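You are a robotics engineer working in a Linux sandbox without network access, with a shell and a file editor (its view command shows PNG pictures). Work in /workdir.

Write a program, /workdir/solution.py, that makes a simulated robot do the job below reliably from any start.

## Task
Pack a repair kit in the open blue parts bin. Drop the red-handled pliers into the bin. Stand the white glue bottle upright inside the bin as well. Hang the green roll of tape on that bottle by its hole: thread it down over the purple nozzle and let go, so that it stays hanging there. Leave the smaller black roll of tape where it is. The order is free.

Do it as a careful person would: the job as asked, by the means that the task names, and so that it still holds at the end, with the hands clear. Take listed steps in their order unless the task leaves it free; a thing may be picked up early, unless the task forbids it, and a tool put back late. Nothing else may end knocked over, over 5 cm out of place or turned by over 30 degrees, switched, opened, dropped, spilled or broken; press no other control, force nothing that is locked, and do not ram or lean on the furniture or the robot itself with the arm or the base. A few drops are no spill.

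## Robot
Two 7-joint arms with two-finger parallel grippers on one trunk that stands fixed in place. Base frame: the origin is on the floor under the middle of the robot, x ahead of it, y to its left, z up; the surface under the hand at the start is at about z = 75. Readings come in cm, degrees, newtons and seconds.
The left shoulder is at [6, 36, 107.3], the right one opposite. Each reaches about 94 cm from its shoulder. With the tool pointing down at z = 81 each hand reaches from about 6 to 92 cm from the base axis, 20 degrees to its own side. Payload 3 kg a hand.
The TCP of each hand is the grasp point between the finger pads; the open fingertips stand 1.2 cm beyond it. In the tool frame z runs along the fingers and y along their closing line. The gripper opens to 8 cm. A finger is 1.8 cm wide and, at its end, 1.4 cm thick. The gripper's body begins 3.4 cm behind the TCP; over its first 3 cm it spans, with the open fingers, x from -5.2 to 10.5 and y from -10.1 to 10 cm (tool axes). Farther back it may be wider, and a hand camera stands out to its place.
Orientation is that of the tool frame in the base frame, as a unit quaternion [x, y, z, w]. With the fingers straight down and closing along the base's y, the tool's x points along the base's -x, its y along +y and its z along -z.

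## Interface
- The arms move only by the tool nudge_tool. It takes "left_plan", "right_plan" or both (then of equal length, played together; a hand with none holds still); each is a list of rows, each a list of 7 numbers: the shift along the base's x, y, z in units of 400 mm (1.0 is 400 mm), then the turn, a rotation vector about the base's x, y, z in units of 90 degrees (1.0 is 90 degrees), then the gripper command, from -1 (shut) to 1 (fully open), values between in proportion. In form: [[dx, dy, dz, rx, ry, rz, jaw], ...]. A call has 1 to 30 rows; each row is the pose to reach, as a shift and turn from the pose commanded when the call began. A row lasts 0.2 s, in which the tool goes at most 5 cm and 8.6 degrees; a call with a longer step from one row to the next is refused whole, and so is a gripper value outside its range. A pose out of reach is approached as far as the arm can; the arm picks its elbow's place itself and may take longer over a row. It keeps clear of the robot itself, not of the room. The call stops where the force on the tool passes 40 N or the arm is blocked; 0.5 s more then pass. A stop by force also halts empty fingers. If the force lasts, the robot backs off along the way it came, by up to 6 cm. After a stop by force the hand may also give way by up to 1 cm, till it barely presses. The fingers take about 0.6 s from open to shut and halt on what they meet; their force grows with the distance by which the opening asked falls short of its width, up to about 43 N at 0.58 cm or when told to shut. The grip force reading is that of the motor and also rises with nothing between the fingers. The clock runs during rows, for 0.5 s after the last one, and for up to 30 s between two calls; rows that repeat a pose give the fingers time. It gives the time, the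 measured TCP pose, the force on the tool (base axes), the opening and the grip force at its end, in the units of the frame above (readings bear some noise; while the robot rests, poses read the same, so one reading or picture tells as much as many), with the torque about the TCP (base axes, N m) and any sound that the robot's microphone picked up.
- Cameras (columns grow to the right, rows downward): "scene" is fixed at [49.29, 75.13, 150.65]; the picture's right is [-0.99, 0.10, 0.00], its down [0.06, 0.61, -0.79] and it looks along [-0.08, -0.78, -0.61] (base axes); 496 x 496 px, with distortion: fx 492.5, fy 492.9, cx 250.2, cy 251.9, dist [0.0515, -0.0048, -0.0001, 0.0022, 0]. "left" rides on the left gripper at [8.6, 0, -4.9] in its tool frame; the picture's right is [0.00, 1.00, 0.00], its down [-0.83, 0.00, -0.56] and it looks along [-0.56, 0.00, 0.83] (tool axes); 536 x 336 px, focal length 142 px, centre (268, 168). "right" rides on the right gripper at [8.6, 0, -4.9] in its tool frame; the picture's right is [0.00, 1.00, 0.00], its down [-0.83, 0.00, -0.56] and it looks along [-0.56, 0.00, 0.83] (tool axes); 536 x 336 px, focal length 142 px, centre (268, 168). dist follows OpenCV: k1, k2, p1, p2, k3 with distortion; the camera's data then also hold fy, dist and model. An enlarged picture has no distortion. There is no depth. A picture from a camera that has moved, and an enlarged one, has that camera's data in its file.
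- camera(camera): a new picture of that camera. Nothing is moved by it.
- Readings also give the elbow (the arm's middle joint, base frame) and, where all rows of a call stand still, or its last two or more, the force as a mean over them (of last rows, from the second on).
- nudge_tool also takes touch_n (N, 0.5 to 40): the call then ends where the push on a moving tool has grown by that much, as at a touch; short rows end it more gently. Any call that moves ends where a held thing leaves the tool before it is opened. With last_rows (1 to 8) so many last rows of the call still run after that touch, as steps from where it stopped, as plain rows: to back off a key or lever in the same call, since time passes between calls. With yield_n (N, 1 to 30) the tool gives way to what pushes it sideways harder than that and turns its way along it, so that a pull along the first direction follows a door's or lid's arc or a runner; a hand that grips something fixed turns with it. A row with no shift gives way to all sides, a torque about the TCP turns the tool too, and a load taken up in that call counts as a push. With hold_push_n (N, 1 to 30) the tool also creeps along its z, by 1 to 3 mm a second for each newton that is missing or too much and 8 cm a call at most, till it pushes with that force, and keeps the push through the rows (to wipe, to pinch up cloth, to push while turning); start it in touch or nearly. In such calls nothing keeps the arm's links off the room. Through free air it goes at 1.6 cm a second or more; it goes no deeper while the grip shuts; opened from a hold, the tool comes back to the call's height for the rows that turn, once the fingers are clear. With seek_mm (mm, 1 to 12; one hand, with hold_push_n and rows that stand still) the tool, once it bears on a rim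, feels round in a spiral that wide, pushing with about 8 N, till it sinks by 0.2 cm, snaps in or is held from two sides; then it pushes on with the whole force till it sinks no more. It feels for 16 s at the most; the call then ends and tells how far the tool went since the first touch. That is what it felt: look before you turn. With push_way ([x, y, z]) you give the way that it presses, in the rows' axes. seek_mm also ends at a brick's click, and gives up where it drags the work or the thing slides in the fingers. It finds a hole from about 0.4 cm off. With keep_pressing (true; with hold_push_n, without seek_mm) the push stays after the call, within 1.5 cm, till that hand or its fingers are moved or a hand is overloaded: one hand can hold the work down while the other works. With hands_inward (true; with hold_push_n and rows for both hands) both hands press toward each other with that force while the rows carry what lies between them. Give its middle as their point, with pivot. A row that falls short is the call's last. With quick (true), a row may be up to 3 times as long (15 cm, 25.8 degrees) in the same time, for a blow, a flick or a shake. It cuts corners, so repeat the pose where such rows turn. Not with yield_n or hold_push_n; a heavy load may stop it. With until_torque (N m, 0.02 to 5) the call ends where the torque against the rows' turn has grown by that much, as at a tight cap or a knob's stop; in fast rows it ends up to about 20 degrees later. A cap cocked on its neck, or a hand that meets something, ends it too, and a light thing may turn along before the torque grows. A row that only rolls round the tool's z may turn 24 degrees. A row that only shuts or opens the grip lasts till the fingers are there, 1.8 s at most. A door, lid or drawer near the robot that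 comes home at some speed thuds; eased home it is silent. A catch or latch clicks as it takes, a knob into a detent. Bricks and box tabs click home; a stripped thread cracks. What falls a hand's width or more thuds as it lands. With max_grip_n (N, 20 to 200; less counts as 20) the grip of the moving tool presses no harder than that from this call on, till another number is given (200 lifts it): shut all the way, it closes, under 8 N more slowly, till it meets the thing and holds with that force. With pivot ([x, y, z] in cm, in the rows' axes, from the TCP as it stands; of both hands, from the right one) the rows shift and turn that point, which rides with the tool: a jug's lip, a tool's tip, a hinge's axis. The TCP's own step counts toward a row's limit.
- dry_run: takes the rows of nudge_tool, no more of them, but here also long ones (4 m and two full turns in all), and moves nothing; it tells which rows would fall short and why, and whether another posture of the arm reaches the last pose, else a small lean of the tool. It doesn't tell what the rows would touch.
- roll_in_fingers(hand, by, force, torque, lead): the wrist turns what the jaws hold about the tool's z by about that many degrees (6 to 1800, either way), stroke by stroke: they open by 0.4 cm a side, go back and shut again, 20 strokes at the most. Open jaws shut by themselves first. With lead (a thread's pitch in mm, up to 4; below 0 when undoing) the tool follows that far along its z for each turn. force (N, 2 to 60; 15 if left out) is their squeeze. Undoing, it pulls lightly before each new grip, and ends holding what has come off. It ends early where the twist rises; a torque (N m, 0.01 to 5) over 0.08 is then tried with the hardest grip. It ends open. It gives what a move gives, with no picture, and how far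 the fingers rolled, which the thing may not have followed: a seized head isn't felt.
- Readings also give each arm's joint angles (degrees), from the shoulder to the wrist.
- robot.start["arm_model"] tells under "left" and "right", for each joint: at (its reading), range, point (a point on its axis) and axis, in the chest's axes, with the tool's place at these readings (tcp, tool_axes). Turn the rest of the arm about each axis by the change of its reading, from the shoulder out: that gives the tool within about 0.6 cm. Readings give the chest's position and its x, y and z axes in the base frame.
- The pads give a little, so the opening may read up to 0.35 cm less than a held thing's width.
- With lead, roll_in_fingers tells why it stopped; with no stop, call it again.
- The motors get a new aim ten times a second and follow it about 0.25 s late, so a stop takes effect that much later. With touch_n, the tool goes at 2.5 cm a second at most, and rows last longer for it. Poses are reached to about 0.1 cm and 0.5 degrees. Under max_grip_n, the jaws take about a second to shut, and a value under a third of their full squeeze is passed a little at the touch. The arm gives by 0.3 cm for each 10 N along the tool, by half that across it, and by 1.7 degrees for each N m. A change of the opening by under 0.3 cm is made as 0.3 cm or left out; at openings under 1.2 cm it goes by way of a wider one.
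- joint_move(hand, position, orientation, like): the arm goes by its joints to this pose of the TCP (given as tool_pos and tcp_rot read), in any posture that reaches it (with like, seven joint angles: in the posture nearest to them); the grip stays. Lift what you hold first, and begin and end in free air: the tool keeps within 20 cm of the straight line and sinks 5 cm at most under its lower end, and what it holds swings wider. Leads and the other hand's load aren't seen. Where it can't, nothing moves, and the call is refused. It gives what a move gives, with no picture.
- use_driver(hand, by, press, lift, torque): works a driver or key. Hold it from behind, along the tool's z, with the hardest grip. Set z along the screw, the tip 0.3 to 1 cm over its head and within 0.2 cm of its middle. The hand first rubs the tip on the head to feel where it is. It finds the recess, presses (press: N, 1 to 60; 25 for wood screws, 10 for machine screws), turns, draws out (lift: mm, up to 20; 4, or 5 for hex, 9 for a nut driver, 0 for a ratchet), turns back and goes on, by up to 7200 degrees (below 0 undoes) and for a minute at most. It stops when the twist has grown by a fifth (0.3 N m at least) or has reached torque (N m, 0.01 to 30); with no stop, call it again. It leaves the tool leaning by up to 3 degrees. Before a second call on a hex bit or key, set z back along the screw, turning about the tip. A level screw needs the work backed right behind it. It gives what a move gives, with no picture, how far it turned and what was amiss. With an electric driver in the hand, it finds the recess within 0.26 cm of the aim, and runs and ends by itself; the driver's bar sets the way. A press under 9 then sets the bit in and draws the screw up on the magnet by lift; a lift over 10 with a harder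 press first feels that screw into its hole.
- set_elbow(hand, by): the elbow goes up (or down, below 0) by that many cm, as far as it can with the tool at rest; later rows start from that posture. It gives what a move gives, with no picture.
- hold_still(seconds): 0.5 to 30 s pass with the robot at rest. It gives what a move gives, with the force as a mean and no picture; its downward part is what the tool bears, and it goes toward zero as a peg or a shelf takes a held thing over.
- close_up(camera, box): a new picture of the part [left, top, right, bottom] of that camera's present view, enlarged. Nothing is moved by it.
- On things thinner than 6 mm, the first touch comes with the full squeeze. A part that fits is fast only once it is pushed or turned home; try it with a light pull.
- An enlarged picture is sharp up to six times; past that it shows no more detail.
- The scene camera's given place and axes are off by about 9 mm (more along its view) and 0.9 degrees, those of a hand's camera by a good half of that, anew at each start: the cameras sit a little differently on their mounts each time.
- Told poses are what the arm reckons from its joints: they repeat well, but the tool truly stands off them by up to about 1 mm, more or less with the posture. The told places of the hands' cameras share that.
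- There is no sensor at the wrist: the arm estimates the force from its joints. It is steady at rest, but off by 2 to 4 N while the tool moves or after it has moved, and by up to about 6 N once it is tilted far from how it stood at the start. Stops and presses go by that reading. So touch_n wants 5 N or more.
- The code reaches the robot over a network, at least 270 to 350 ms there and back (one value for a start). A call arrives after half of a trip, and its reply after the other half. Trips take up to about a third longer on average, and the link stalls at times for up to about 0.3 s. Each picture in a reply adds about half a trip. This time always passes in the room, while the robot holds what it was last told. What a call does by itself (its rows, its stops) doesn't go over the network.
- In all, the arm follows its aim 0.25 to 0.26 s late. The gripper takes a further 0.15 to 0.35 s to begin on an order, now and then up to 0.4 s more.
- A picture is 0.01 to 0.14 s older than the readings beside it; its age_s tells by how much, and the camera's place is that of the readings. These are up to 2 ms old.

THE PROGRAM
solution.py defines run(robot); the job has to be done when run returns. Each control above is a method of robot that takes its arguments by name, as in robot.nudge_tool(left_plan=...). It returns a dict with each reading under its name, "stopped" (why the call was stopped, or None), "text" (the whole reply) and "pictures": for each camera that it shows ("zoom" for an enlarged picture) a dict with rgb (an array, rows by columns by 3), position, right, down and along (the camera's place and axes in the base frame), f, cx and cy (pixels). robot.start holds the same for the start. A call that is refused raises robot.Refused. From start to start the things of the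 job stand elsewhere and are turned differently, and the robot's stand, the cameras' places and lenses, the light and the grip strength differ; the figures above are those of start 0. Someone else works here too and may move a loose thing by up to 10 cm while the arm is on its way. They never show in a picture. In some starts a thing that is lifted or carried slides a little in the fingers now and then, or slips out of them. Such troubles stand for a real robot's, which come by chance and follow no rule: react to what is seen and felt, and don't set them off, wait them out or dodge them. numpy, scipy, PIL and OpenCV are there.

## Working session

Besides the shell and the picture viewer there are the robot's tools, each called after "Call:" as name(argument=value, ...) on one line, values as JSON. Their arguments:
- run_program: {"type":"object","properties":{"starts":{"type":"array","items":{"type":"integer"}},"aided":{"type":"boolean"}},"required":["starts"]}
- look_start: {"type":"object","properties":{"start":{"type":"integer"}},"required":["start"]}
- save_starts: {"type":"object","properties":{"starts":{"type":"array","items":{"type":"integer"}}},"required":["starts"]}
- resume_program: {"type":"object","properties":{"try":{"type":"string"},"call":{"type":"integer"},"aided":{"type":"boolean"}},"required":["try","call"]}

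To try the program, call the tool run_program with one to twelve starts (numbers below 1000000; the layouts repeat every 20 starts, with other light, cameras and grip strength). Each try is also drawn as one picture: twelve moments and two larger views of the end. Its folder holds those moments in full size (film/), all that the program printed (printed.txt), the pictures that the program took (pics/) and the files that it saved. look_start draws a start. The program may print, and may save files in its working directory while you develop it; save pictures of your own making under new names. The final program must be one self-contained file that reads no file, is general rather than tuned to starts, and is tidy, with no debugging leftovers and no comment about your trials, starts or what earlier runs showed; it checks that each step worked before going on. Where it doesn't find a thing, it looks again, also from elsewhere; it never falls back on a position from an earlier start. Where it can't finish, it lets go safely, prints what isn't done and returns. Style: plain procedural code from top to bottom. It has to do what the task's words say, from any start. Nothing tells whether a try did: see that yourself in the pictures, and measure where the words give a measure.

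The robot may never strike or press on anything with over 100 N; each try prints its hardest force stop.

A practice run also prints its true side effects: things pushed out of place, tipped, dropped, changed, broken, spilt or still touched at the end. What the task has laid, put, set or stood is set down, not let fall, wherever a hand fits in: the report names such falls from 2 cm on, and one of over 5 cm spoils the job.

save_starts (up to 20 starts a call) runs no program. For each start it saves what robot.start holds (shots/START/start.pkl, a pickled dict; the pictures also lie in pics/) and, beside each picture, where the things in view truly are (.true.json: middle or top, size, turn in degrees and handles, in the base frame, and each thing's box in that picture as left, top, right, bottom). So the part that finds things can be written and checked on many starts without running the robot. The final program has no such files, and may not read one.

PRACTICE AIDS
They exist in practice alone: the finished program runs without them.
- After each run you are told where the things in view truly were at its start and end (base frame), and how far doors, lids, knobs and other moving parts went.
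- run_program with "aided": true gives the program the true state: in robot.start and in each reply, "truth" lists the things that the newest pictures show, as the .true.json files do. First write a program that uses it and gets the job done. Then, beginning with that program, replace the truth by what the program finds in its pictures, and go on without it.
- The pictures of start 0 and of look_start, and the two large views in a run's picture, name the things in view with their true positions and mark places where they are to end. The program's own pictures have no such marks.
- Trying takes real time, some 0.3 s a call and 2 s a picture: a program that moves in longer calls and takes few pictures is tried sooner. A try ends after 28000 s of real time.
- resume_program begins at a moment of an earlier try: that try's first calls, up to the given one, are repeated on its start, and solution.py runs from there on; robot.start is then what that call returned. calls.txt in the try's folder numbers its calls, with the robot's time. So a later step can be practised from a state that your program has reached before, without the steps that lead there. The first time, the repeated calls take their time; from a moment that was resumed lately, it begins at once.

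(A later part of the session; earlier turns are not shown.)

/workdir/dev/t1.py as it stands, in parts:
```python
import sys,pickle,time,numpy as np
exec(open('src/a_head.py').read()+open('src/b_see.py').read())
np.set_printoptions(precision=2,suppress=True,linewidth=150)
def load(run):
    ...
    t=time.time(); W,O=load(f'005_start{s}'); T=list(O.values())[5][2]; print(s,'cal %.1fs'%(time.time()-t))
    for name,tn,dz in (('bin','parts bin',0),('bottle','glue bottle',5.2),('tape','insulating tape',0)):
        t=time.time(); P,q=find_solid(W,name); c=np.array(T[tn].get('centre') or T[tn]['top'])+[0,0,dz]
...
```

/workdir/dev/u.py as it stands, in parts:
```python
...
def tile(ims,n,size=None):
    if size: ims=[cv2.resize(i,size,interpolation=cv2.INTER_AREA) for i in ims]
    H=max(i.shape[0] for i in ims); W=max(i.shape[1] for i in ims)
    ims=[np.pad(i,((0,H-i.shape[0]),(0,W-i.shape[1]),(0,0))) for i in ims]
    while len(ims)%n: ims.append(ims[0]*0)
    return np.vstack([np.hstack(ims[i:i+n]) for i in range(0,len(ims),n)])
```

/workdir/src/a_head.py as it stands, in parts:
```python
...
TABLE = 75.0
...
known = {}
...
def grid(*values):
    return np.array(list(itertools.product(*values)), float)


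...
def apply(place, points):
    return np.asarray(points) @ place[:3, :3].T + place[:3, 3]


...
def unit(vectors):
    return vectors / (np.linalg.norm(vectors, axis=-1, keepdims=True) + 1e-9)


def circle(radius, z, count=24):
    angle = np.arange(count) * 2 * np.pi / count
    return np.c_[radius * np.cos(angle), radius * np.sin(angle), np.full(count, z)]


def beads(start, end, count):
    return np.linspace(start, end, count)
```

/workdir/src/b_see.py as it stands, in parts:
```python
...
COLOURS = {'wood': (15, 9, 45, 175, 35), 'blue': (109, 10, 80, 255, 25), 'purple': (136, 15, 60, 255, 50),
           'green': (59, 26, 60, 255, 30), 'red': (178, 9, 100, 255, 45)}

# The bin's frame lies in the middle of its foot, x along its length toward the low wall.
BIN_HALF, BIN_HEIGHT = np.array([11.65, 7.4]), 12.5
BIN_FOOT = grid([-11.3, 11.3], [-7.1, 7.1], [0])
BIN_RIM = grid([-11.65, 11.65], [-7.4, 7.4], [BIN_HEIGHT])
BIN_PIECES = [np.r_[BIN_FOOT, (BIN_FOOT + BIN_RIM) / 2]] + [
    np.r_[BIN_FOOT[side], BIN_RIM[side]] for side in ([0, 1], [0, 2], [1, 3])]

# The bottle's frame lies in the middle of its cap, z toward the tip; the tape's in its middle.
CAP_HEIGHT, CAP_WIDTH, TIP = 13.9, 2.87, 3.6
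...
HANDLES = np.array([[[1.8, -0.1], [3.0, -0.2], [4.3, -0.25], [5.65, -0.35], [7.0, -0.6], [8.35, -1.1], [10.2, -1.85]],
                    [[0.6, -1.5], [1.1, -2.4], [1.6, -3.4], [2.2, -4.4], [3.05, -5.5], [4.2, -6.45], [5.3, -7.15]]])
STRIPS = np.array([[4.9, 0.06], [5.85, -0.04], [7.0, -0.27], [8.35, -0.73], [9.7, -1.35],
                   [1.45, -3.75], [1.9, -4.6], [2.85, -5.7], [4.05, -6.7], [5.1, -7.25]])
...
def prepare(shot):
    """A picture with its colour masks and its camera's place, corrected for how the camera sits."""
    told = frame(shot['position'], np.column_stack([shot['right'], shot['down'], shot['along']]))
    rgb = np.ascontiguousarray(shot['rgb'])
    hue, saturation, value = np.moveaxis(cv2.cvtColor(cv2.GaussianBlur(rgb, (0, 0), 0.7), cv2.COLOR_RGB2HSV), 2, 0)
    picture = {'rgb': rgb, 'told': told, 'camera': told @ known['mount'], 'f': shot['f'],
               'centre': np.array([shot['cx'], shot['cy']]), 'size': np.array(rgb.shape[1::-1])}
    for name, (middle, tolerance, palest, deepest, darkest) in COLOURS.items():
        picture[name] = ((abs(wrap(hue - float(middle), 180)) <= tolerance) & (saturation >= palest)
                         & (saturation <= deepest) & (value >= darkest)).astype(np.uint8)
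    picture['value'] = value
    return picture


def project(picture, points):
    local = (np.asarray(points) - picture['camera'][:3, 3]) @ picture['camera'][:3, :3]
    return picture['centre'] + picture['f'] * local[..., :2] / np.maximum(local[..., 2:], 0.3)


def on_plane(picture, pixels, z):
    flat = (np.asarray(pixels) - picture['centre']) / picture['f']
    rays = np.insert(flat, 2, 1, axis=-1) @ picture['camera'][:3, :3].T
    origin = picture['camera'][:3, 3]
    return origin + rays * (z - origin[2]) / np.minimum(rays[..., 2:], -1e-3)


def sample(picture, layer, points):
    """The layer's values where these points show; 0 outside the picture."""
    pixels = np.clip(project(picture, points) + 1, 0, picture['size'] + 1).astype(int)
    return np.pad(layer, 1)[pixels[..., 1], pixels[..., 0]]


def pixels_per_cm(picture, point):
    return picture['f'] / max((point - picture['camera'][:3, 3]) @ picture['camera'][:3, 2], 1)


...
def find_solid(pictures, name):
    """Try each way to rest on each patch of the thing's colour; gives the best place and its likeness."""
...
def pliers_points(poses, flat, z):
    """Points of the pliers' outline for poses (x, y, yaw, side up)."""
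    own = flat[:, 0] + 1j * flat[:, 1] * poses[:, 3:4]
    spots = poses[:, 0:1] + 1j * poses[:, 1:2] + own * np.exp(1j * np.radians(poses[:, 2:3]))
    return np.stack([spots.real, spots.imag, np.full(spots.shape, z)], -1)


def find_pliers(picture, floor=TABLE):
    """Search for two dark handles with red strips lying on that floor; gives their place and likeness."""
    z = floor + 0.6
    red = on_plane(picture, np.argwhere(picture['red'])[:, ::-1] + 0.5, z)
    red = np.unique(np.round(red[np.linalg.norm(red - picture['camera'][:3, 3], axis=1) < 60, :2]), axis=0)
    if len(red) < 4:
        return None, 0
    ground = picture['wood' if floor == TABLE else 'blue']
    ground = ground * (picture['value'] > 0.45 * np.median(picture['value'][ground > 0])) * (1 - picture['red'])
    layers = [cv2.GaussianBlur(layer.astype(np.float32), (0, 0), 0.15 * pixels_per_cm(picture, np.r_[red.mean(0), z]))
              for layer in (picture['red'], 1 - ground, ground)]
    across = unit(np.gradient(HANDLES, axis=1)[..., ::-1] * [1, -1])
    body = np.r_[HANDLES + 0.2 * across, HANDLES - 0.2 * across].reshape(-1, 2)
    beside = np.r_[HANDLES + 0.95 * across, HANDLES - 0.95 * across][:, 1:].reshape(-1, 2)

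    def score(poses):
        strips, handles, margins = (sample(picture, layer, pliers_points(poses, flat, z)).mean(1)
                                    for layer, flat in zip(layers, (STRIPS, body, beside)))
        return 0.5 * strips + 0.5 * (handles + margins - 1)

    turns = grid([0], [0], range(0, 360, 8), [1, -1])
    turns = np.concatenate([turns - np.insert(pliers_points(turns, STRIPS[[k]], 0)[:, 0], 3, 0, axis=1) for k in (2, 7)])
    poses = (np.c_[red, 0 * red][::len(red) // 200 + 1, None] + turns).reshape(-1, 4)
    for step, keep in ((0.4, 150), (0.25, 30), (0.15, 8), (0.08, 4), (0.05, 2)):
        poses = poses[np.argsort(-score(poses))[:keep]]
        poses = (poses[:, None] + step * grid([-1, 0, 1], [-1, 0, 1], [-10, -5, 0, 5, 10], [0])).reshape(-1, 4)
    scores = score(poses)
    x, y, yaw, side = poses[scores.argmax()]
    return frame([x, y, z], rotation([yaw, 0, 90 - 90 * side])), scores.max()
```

View /tmp/a.png

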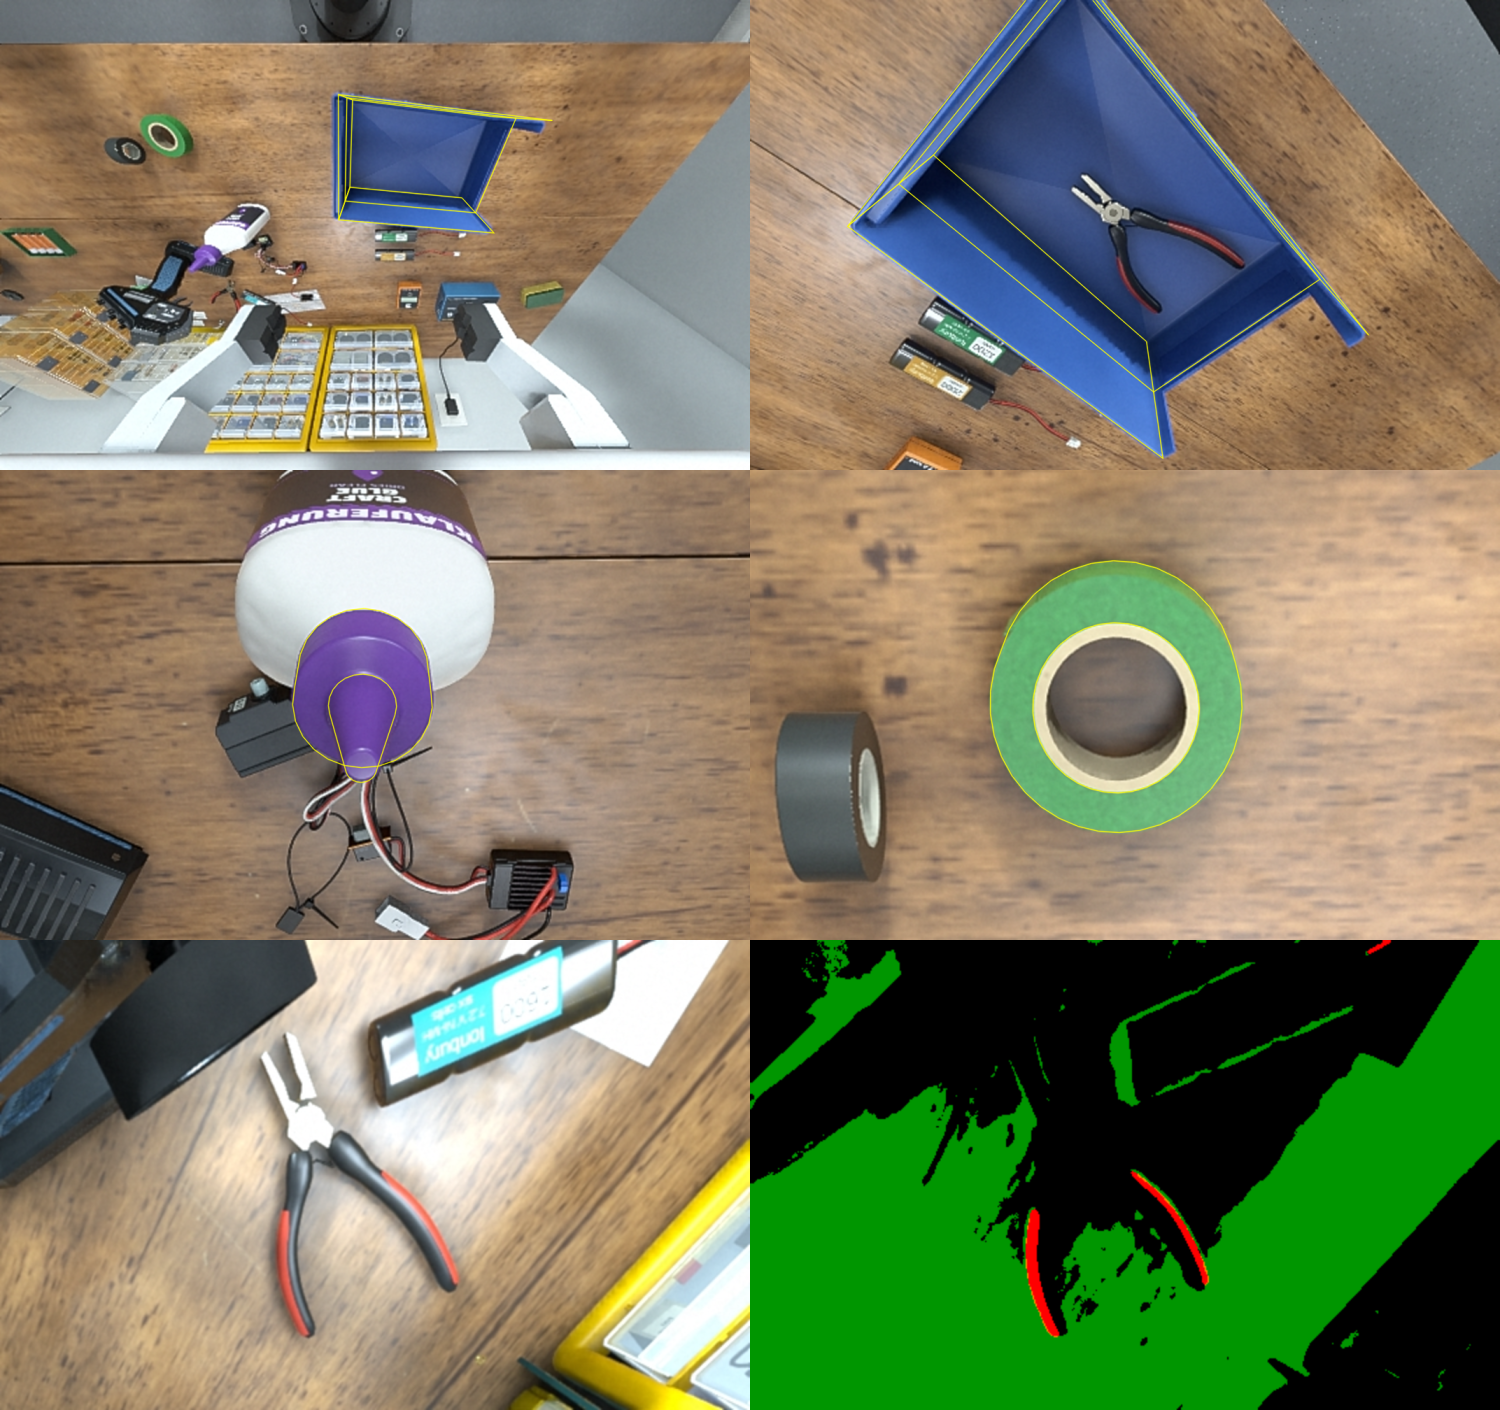

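```bash
cd /workdir; python3 - <<'E'
s=open('src/b_see.py').read()
s=s.replace("""BIN_HALF, BIN_HEIGHT = np.array([11.65, 7.4]), 12.5
BIN_FOOT = grid([-11.3, 11.3], [-7.1, 7.1], [0])
BIN_RIM = grid([-11.65, 11.65], [-7.4, 7.4], [BIN_HEIGHT])
BIN_PIECES = [np.r_[BIN_FOOT, (BIN_FOOT + BIN_RIM) / 2]] + [
    np.r_[BIN_FOOT[side], BIN_RIM[side]] for side in ([0, 1], [0, 2], [1, 3])]
""","""BIN_HALF, BIN_INSIDE, BIN_HEIGHT = np.array([11.75, 7.5]), np.array([10.6, 6.6]), 12.5
BIN_FOOT = grid([-11.3, 11.3], [-7.1, 7.1], [0])
BIN_RIM = grid([-1, 1], [-1, 1], [1]) * [*BIN_HALF, BIN_HEIGHT]
BIN_PIECES = [np.r_[BIN_FOOT, BIN_RIM * [1, 0.98, 0.52]]] + [
    np.r_[BIN_FOOT[side], BIN_RIM[side], BIN_RIM[side] * lip]
    for side, lip in (([0, 1], [0.92, 1, 1]), ([0, 2], [1, 0.89, 1]), ([1, 3], [1, 0.89, 1]))]
""")
a=s.index("    ground = picture['wood' if floor"); b=s.index("    turns = grid([0], [0], range(0, 360, 8)")
s=s[:a]+"""    blur = 0.15 * pixels_per_cm(picture, np.r_[np.median(red, axis=0), z])
    redness = cv2.GaussianBlur(picture['red'].astype(np.float32), (0, 0), blur)
    light = cv2.GaussianBlur(np.log(picture['rgb'][..., 1] + np.float32(8)), (0, 0), blur)
    across = unit(np.gradient(HANDLES, axis=1)[..., ::-1] * [1, -1])
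    inner, outer = (np.r_[HANDLES + off * across, HANDLES - off * across].reshape(-1, 2) for off in (0.25, 0.9))

    def score(poses):
        strips, handles, beside = (sample(picture, layer, pliers_points(poses, flat, z))
                                   for layer, flat in ((redness, STRIPS), (light, inner), (light, outer)))
        return 0.5 * strips.mean(1) + 0.5 * np.tanh(2.5 * (beside - handles)).mean(1)

"""+s[b:]
s=s.replace("hue, saturation, value = np.moveaxis(cv2.cvtColor(cv2.GaussianBlur(rgb, (0, 0), 0.7), cv2.COLOR_RGB2HSV), 2, 0)","hue, saturation, value = cv2.split(cv2.cvtColor(cv2.GaussianBlur(rgb, (0, 0), 0.7), cv2.COLOR_RGB2HSV))")
s=s.replace("    picture['value'] = value\n","")
open('src/b_see.py','w').write(s)
E
sed -i "s/for name,tn,dz in (('bin','parts bin',0)/for name,tn,dz in (('bin','parts bin',-6.2)/" dev/t1.py
python3 dev/t1.py 0 1 2 4 5 6 7 8 9 | cut -c1-330
```

```text
0 cal 1.1s
   bin [0.09 0.69 0.  ] q 0.93 yaw -1 0.4s [0.93 0.78 0.77 0.68 0.94 0.  ]
   bottle [-0.06  0.04  0.  ] q 0.85 tilt 0 0.3s [0.74 0.81 0.11 0.74 0.89 0.81]
   tape [-0.05 -0.03  0.05] q 0.86 tilt 0 0.3s [0.88 0.84 0.77 0.7  0.   0.81]
   3:0.36(-13.6 21.8 -12 0) 5:0.70(0.1 -0.1 -0 1) 7:0.61(-0.5 -0.5 5 1) 9:0.62(0.1 -0.4 0 1) 11:0.77(-0.2 0.0 -0 1) 13:0.67(0.1 0.2 -0 1) 15:0.79(-0.0 -0.1 2 0) 16:0.79(-0.2 -0.1 2 0) 18:0.77(-0.1 0.0 1 1) 19:0.78(-0.2 -0.0 2 1) 21:0.72(0.0 0.2 -1 1) 23:0.64(0.1 -0.1 0 0) 0.9s
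1 cal 0.9s
   bin [-0.21  0.24  0.  ] q 0.97 yaw 1 0.4s [0.97 0.83 0.64 0.59 0.97 0.76]
   bottle [ 0.06 -0.01  0.  ] q 0.83 tilt 0 0.2s [0.8  0.86 0.32 0.65 0.   0.76]
   tape [0.04 0.05 0.05] q 0.86 tilt 0 0.4s [0.88 0.82 0.84 0.57 0.   0.83]
   3:0.35(-1.7 15.3 131 -1) 5:0.38(-11.3 22.5 -86 -1) 7:0.50(-0.1 -0.3 3 0) 9:0.50(0.3 -0.7 3 0) 11:0.63(0.0 -0.3 3 1) 13:0.71(0.4 0.2 -2 0) 15:0.78(0.0 0.0 1 0) 16:0.78(-0.0 -0.0 2 1) 18:0.76(0.0 -0.0 1 0) 19:0.76(-0.0 -0.1 2 0) 21:0.72(0.0 0.0 -0 1) 23:0.64(0.1 -0.2 2 1) 0.8s
2 cal 1.0s
   bin [-0.12  0.17  0.  ] q 0.96 yaw 1 0.4s [0.96 0.93 0.71 0.68 0.97 0.83]
   bottle [ 0.07 -0.06  0.  ] q 0.82 tilt 0 0.2s [0.84 0.79 0.78 0.   0.   0.74]
   tape [0.04 0.08 0.05] q 0.88 tilt 0 0.4s [0.9  0.87 0.85 0.66 0.   0.31]
   3:0.37(-1.1 15.4 139 0) 5:0.47(0.1 0.4 -4 1) 7:0.57(-0.2 -0.3 2 1) 9:0.50(0.2 -0.2 0 1) 11:0.62(0.1 -0.5 3 1) 13:0.72(0.1 0.2 -0 1) 15:0.58(0.2 -0.2 0 1) 16:0.75(-0.1 -0.0 2 0) 18:0.63(-0.2 -0.2 3 1) 19:0.74(-0.1 -0.1 2 1) 21:0.53(1.0 2.2 -35 0) 23:0.25(0.2 3.6 -90 -1) 0.6s
4 cal 0.9s
   bin [-0.01 -0.02  0.  ] q 0.83 yaw -0 0.3s [0.95 0.24 0.5  0.7  0.59 0.  ]
   bottle [-0.11 -0.    0.  ] q 0.86 tilt 0 0.2s [0.8  0.87 0.18 0.55 0.   0.86]
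   tape [-0.1  -0.02  0.05] q 0.88 tilt 0 0.3s [0.86 0.9  0.77 0.16 0.   0.85]
   3:0.35(-1.9 15.0 130 -1) 5:0.42(-0.2 -0.5 4 1) 7:0.61(-0.6 -0.7 5 1) 9:0.56(0.1 -0.2 -1 1) 11:0.75(-0.1 -0.1 1 1) 13:0.76(0.1 0.1 -1 1) 15:0.81(-0.2 -0.1 2 1) 16:0.80(-0.2 -0.1 2 1) 18:0.77(-0.2 0.0 1 1) 19:0.77(-0.2 -0.1 2 1) 21:0.75(0.0 -0.1 0 1) 23:0.66(0.0 -0.1 1 0) 0.7s
5 cal 0.9s
   bin [0.02 0.24 0.  ] q 0.88 yaw 2 0.4s [0.91 0.57 0.59 0.85 0.73 0.  ]
   bottle [-0.04  0.02  0.  ] q 0.80 tilt 0 0.2s [0.82 0.76 0.62 0.   0.   0.78]
   tape [-0.1   0.06  0.05] q 0.80 tilt 0 0.3s [0.45 0.54 0.82 0.78 0.   0.7 ]
   3:0.35(-14.0 21.5 -9 1) 5:0.39(0.0 0.0 0 0) 7:0.68(-0.4 -0.4 1 1) 9:0.57(0.5 -0.2 -3 0) 11:0.66(0.2 -0.1 -0 0) 13:0.75(0.2 0.3 -1 1) 15:0.78(-0.2 -0.1 3 0) 16:0.79(-0.2 -0.1 2 1) 18:0.77(0.0 -0.1 2 1) 19:0.76(-0.1 0.0 1 1) 21:0.70(-0.0 0.1 -0 1) 23:0.65(0.1 -0.0 0 1) 0.7s
6 cal 0.9s
   bin [-0.04  0.33  0.  ] q 0.93 yaw -1 0.5s [0.95 0.79 0.77 0.4  0.86 0.92]
   bottle [-0.1   0.05  0.  ] q 0.76 tilt 0 0.2s [0.76 0.75 0.15 0.17 0.   0.76]
   tape [-0.07 -0.1   0.05] q 0.78 tilt 0 0.4s [0.82 0.74 0.7  0.62 0.   0.73]
   3:0.28(-2.1 14.9 129 -1) 5:0.34(-1.9 15.7 133 -1) 7:0.54(-0.6 -0.7 4 1) 9:0.51(0.2 0.2 -2 1) 11:0.78(0.2 0.0 -1 0) 13:0.69(-0.1 0.0 1 1) 15:0.83(0.0 0.1 0 1) 16:0.81(-0.3 -0.0 2 1) 18:0.79(-0.2 -0.0 2 0) 19:0.78(-0.2 0.0 1 1) 21:0.72(-0.1 0.1 -0 0) 23:0.68(0.2 0.1 0 1) 0.8s
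7 cal 0.9s
   bin [-0.05  0.25  0.  ] q 0.94 yaw 0 0.4s [0.94 0.05 0.76 0.74 0.93 0.  ]
   bottle [0.01 0.08 0.  ] q 0.73 tilt 0 0.2s [0.76 0.69 0.59 0.   0.   0.69]
   tape [0.03 0.12 0.05] q 0.75 tilt 0 0.4s [0.75 0.67 0.76 0.69 0.   0.1 ]
   3:0.33(-2.0 16.4 142 -1) 5:0.39(0.3 0.0 -1 0) 7:0.54(-0.2 -0.6 5 1) 9:0.57(0.1 -0.4 2 1) 11:0.80(0.1 0.2 -1 1) 13:0.64(0.4 0.2 -1 1) 15:0.82(0.0 0.2 -1 1) 16:0.80(-0.1 0.0 1 1) 18:0.78(0.0 0.0 1 1) 19:0.79(-0.1 -0.0 2 1) 21:0.70(0.1 0.1 -1 0) 23:0.64(0.2 -0.1 0 0) 0.7s
8 cal 0.9s
   bin [-0.1   0.19  0.  ] q 0.94 yaw 1 0.5s [0.94 0.85 0.34 0.77 0.95 0.63]
   bottle [-0.06 -0.04  0.  ] q 0.85 tilt 0 0.2s [0.79 0.86 0.55 0.6  0.   0.84]
   tape [-0.01 -0.08  0.05] q 0.86 tilt 0 0.3s [0.53 0.85 0.73 0.62 0.88 0.81]
   3:0.36(-3.8 17.5 -150 1) 5:0.41(0.2 0.2 -4 1) 7:0.53(-0.2 -0.5 1 1) 9:0.57(0.0 -0.4 -1 1) 11:0.66(0.2 -0.4 2 1) 13:0.76(0.4 -0.0 -2 1) 15:0.72(-0.1 -0.5 4 1) 16:0.80(-0.2 -0.2 2 0) 18:0.76(-0.2 -0.2 3 1) 19:0.77(-0.1 -0.0 1 0) 21:0.43(2.3 2.4 -53 0) 23:0.44(2.2 2.5 -52 1) 0.8s
9 cal 0.9s
   bin [-0.21  0.35  0.  ] q 0.89 yaw -1 0.3s [0.94 0.84 0.62 0.72 0.65 0.  ]
   bottle [-0.1  -0.05  0.  ] q 0.79 tilt 0 0.2s [0.78 0.8  0.7  0.   0.   0.75]
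   tape [-0.05  0.    0.05] q 0.80 tilt 0 0.3s [0.84 0.76 0.74 0.62 0.   0.71]
   3:0.36(-2.1 15.9 142 -1) 5:0.54(-0.1 0.1 -0 1) 7:0.60(-0.2 -0.5 3 1) 9:0.56(0.1 -0.2 0 1) 11:0.80(0.1 -0.0 -0 1) 13:0.67(0.5 -0.1 -0 1) 15:0.81(0.0 0.1 0 1) 16:0.80(-0.2 0.0 1 1) 18:0.77(-0.1 -0.1 2 1) 19:0.78(-0.2 -0.1 2 0) 21:0.72(-0.1 0.1 -1 1) 23:0.65(0.2 -0.3 1 1) 0.7s
```

```bash
cd /workdir; cat > src/c_plan.py <<'E'
# ---------------------------------------------------------------- what stands in the way

CELLS = np.stack(np.meshgrid(np.arange(15, 111), np.arange(-80, 61), TABLE + np.arange(2.5, 27), indexing='ij'), -1)
BIN_WALLS = np.concatenate([beads(BIN_RIM[a], BIN_RIM[b], 30) * [lip, lip, height]
                            for a, b in ((0, 1), (0, 2), (1, 3), (2, 3))
                            for lip in (1, 0.92) for height in np.linspace(0.2, 0.52 if a == 2 else 1, 12)])
BOTTLE_BODY = np.concatenate([circle(radius, z) for radius, z in
                              [(3, z) for z in range(-13, -2)] + [(1.4, -1), (1.4, 1), (0.3, 2.5), (0.3, TIP)]])


def carve(picture):
    """A cell is free once bare wood has been seen through it."""
    wood = cv2.erode(picture['wood'], np.ones((2, 2)))
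    wood[int(0.85 * len(wood)):] = 0
    unseen = ~known['free']
    known['free'][unseen] = sample(picture, wood, CELLS[unseen])


def obstacles(without=None):
    """The distance from each cell to the nearest thing, apart from the one that is being handled."""
    solid = ~known['free']
    solid &= (abs(apply(np.linalg.inv(known['bin']), CELLS)[..., :2]) > BIN_HALF + 4).any(-1)
    solid &= np.linalg.norm(CELLS[..., :2] - known['bottle'][:2, 3], axis=-1) > 5

    # Unseen space counts at the back of the bench, and as far round a standing thing as it may overhang.
    bare = ndimage.binary_opening(~solid[:, :, 2] & (np.maximum.accumulate(known['free'][:, :, 2]) > 0), iterations=2)
    bench, before_back = np.maximum.accumulate(bare), np.maximum.accumulate(bare[::-1])[::-1]
    standing = bench & before_back & solid[:, :, :5].all(2)
    solid[:, :, 3:] &= ((ndimage.distance_transform_edt(~standing) < 8) | (bench & ~before_back))[..., None]
    solid &= bench[..., None]

    for name, points in (('bin', BIN_WALLS), ('bottle', BOTTLE_BODY)):
        if name != without:
            index = np.round(apply(known[name], points) - CELLS[0, 0, 0]).astype(int)
            solid[tuple(index[((index >= 0) & (index < solid.shape)).all(1)].T)] = True
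    return ndimage.distance_transform_edt(~solid)


E
cat > dev/t3.py <<'E'
exec(open('dev/t1.py').read().split("if __name__")[0]); exec(open('src/c_plan.py').read())
sys.path.insert(0,'dev'); from u import tile
def setup(run,extra=(15,)):
    W,O=load(run); known['free']=np.zeros(CELLS.shape[:3],bool)
    for n in ('bin','bottle','tape'): known[n]=find_solid(W,n)[0]
    for p in W+[prepare(O[i][0]) for i in extra]: carve(p)
    return W,O
def hmap(D):
    H=np.where(D==0,CELLS[...,2]-75,0).max(2)
    im=cv2.applyColorMap((H*9.4).astype(np.uint8),cv2.COLORMAP_TURBO); im[H==0]=255
    im=cv2.resize(im[::-1,::-1],None,fx=4,fy=4,interpolation=cv2.INTER_NEAREST)
    im[::40]=128; im[:,::40]=128
    return im
if __name__=='__main__':
    ims=[]
    for s in range(9):
        setup(f'005_start{s}'); t=time.time(); ims.append(hmap(obstacles())); print(time.time()-t)
    cv2.imwrite('/tmp/a.png',tile(ims,3))
E
python3 dev/t3.py | tail -1
```

```text
0.052297115325927734
```

View /tmp/a.png

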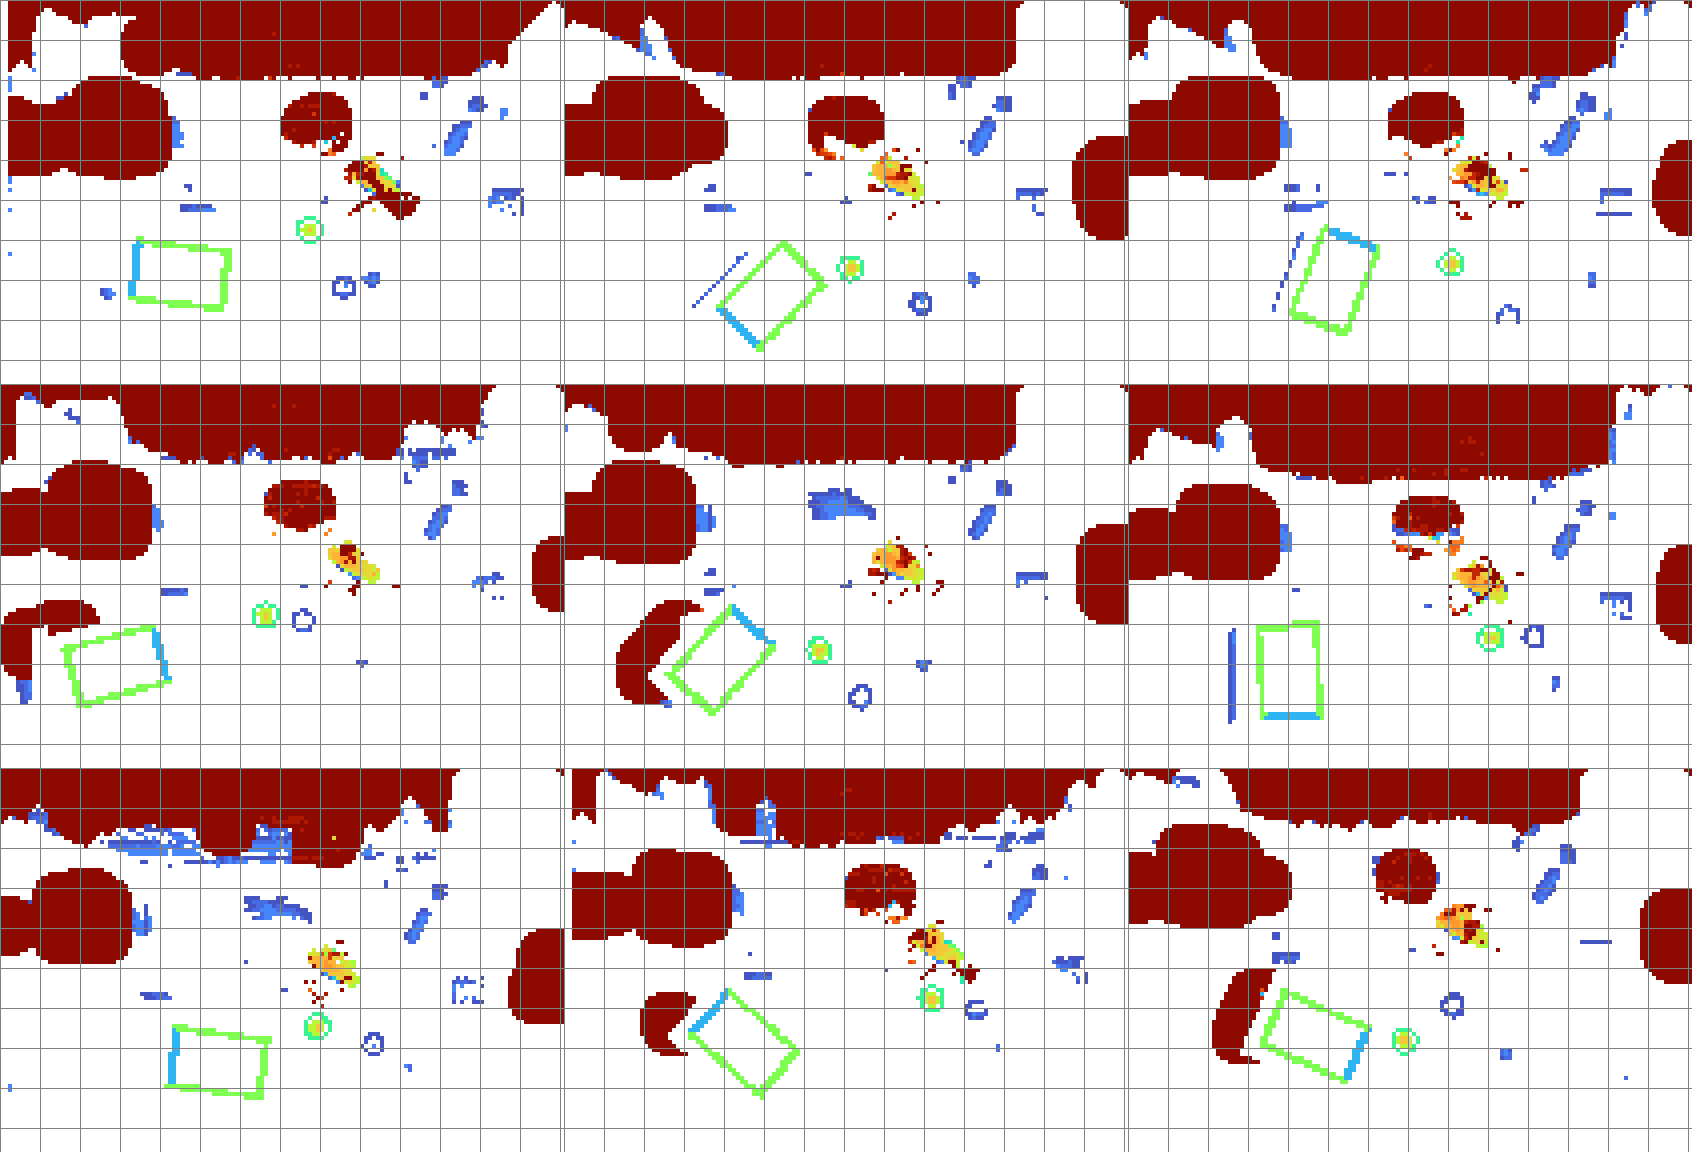

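```bash
cd /workdir; python3 - <<'E'
s=open('src/c_plan.py').read()
a=s.index("def carve"); b=s.index("    for name, points in (('bin', BIN_WALLS)")
s=s[:a]+'''def carve(picture):
    """A cell is free once bare wood or paper has been seen through it."""
    wood, pale = cv2.erode(picture['wood'], np.ones((2, 2))), cv2.erode(picture['pale'], np.ones((3, 3)))
    wood[HAND_ROW:] = pale[FINGER_ROW:] = 0
    unseen = ~known['free']
    known['free'][unseen] = sample(picture, wood | pale, CELLS[unseen])
    known['wood'] |= sample(picture, wood, CELLS[:, :, 0] - [0, 0, 2.5]) > 0


def obstacles(without=None):
    """The distance from each cell to the nearest thing, apart from the one that is being handled."""
    bench = np.maximum.accumulate(known['wood'])
    bare = ndimage.binary_closing(ndimage.binary_opening(known['wood'], iterations=2), np.ones((1, 9)))
    back = bench & ~np.maximum.accumulate(bare[::-1])[::-1]
    solid = ~known['free'] & (bench & ~back)[..., None]
    solid &= (abs(apply(np.linalg.inv(known['bin']), CELLS)[..., :2]) > BIN_HALF + 4).any(-1)
    solid &= np.linalg.norm(CELLS[..., :2] - known['bottle'][:2, 3], axis=-1) > 5
    for level in range(1, solid.shape[2]):
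        solid[:, :, level] &= ndimage.binary_dilation(solid[:, :, level - 1], np.ones((3, 3)))
    solid[back] = True
'''+s[b:]
s=s.replace("CELLS = np","FINGER_ROW, HAND_ROW = 200, 285\nCELLS = np",1)
open('src/c_plan.py','w').write(s)
s=open('src/b_see.py').read()
s=s.replace("'red': (178, 9, 100, 255, 45)}","'red': (178, 9, 100, 255, 45), 'pale': (0, 90, 0, 50, 160)}")
open('src/b_see.py','w').write(s)
s=open('dev/t3.py').read()
s=s.replace("known['free']=np.zeros(CELLS.shape[:3],bool)","known['free']=np.zeros(CELLS.shape[:3],bool); known['wood']=np.zeros(CELLS.shape[:2],bool)")
s=s.replace("setup(f'005_start{s}'); t=time.time(); ims.append(hmap(obstacles())); print(time.time()-t)","W,O=setup(f'005_start{s}'); D=obstacles(); ims.append(hmap(D)); tx=np.load('dev/tx.npy'); tx=tx[(tx[:,2]>78)&(tx[:,2]<94.3)]+np.array(O[13][2]['transmitter']['centre'])-[65.5,-33,84.6]; d=ndimage.map_coordinates(D,(tx-CELLS[0,0,0]).T,order=1); print(s,np.percentile(d,[50,90,99,100]),tx[d.argmax()])")
open('dev/t3.py','w').write(s)
E
python3 dev/t3.py
```

```text
0 [0.   1.   2.24 2.91] [ 71.  -31.5  88.5]
1 [0.05 1.04 2.11 2.77] [ 67.5 -19.1  86.5]
2 [0.   1.   2.24 2.91] [ 71.  -26.5  88.5]
3 [0.5  1.57 2.9  3.61] [ 70.5 -27.5  88. ]
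4 [0.1  1.14 2.24 2.92] [ 70.5 -22.1  88. ]
5 [0.25 1.21 2.53 3.23] [ 62.5 -24.   86.5]
6 [0.5  1.31 2.28 2.91] [ 62.5 -19.   86.5]
7 [0.25 1.23 2.53 2.91] [ 67.5 -29.   86.5]
8 [0.   1.21 2.35 2.91] [ 72.5 -19.   86.5]
```

View /tmp/a.png

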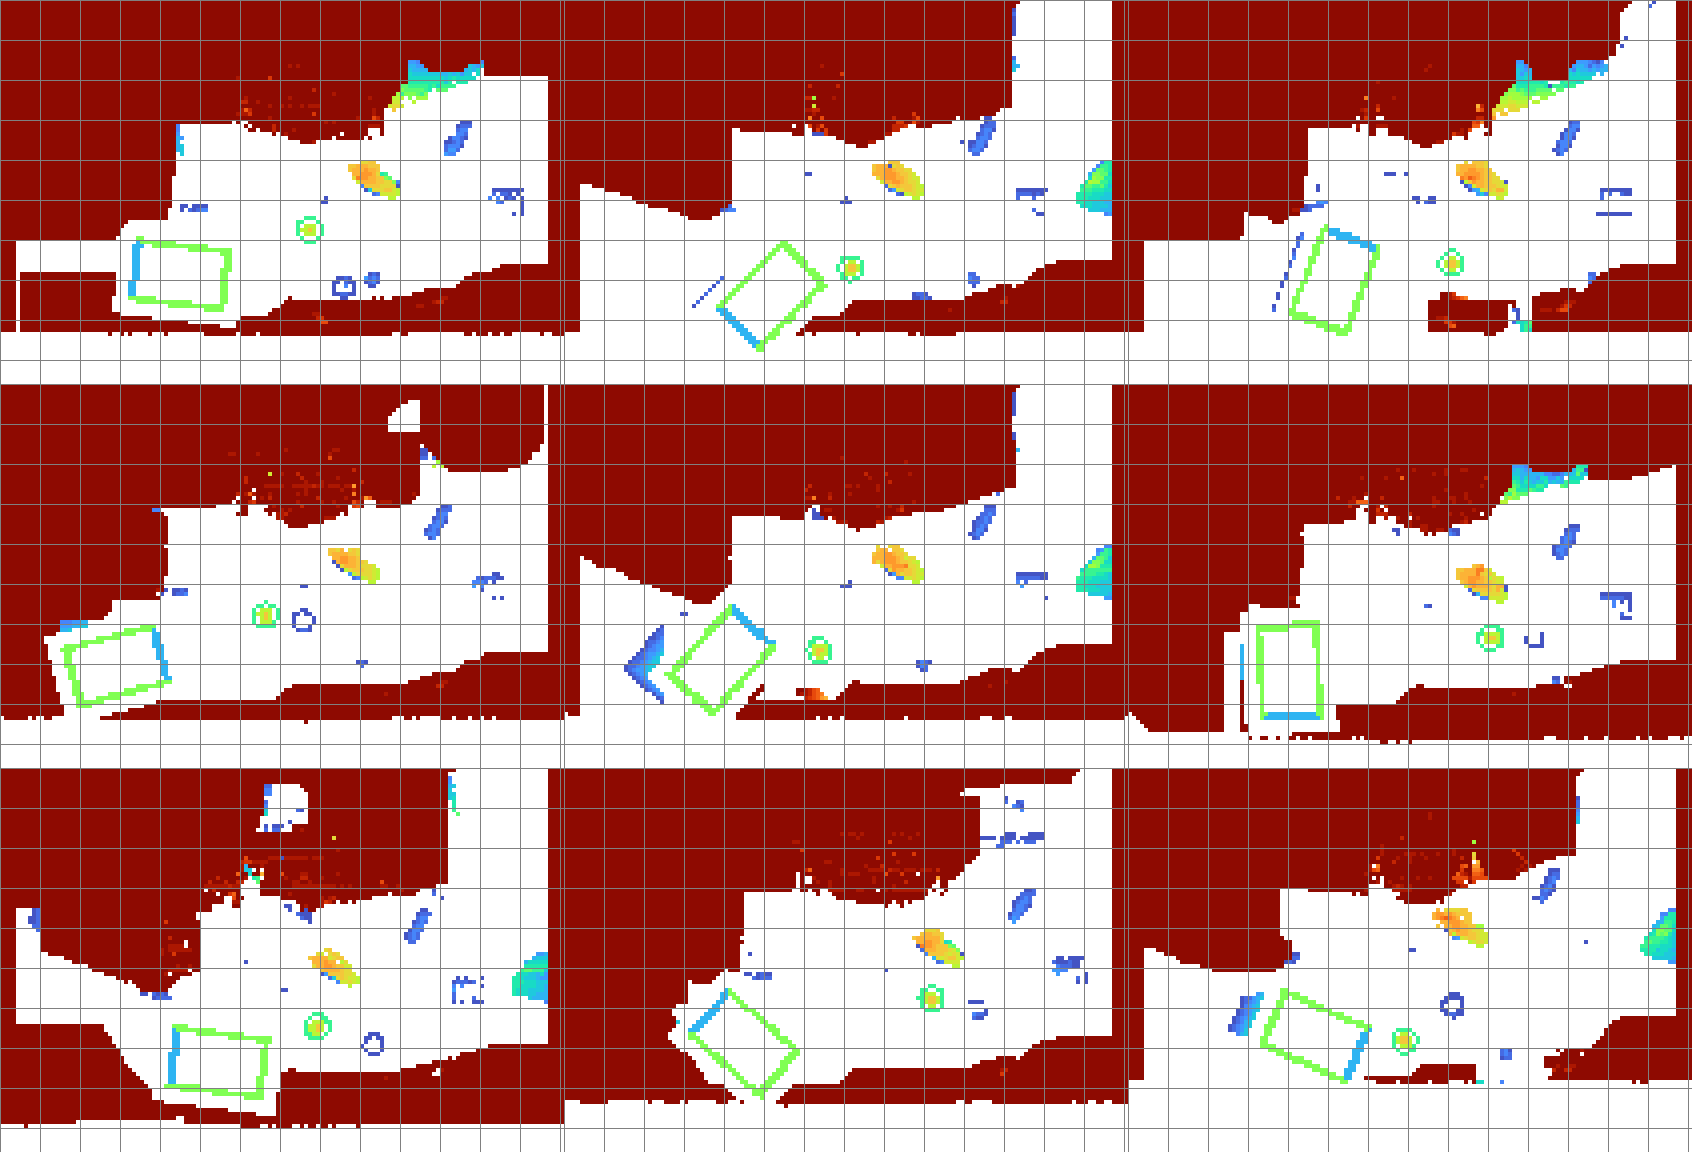

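```bash
cd /workdir; python3 - <<'E'
s=open('src/c_plan.py').read()
a=s.index("def carve"); b=s.index("    for name, points in (('bin', BIN_WALLS)")
s=s[:a]+'''def map_bench(pictures):
    """Mark the cells that hide the bench in several pictures and show it in none, and all behind the bench."""
    wood = np.any([sample(picture, picture['wood'], CELLS[:, :, 0] * [1, 1, 0] + [0, 0, TABLE]) for picture in pictures], 0)
    wood = ndimage.binary_closing(ndimage.binary_opening(wood, iterations=3), np.ones((1, 11)))
    past_front, before_back = np.maximum.accumulate(wood), np.maximum.accumulate(wood[::-1])[::-1]
    bench = np.pad(past_front & before_back, 1)
    hides, shows = np.zeros((2, *CELLS.shape[:3]), int)
    for picture in pictures:
        bare = cv2.erode(picture['wood'], np.ones((3, 3)))
        bare[:FINGER_ROW] |= cv2.erode(picture['pale'], np.ones((5, 5)))[:FINGER_ROW]
        ground = on_plane(picture, np.indices(picture['size']).T + 0.5, TABLE) - CELLS[0, 0, 0]
        ground = np.clip(np.round(ground[..., :2]) + 1, 0, np.array(bench.shape) - 1).astype(int)
        hidden = bench[ground[..., 0], ground[..., 1]] & (picture['blue'] == 0)
        verdict = sample(picture, np.where(bare, 2, hidden)[:HAND_ROW], CELLS)
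        hides += verdict == 1
        shows += verdict == 2
    patches = ndimage.label((hides >= 2) & (shows == 0))[0]
    known['solid'] = np.isin(patches, patches[:, :, 0]) & (patches > 0) | (past_front & ~before_back)[..., None]


def obstacles(without=None):
    """The distance from each cell to the nearest thing, apart from the one that is being handled."""
    solid = known['solid'].copy()
'''+s[b:]
open('src/c_plan.py','w').write(s)
s=open('src/b_see.py').read()
s=s.replace("pixels = np.clip(project(picture, points) + 1, 0, picture['size'] + 1).astype(int)","pixels = np.clip(project(picture, points) + 1, 0, np.array(layer.shape[::-1]) + 1).astype(int)")
open('src/b_see.py','w').write(s)
s=open('dev/t3.py').read()
s=s.replace("    for p in W+[prepare(O[i][0]) for i in extra]: carve(p)","    t=time.time(); map_bench(W+[prepare(O[i][0]) for i in extra]); print('%.1fs'%(time.time()-t),end=' ')")
s=s.replace("(tx[:,2]>78)","(tx[:,2]>88.6)")
open('dev/t3.py','w').write(s)
E
python3 dev/t3.py
```

```text
0.2s 0 [0.   0.5  1.   1.29] [ 70.5 -27.   91. ]
0.2s 1 [0.   0.45 0.92 1.22] [ 71.5 -21.1  89.5]
0.2s 2 [0.   0.5  0.85 1.21] [ 70.5 -25.   91.5]
0.2s 3 [0.   0.5  1.   1.29] [ 70.5 -22.   91. ]
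0.2s 4 [0.   0.5  1.   1.19] [ 69.5 -21.1  93.5]
0.2s 5 [0.   0.5  1.   1.21] [ 65.5 -28.   90.5]
0.2s 6 [0.   0.5  1.21 1.57] [ 65.  -19.5  93.5]
0.2s 7 [0.   0.5  1.   1.29] [ 70.5 -27.   91. ]
0.2s 8 [0.   0.5  1.   1.21] [ 76.5 -21.   89.5]
```

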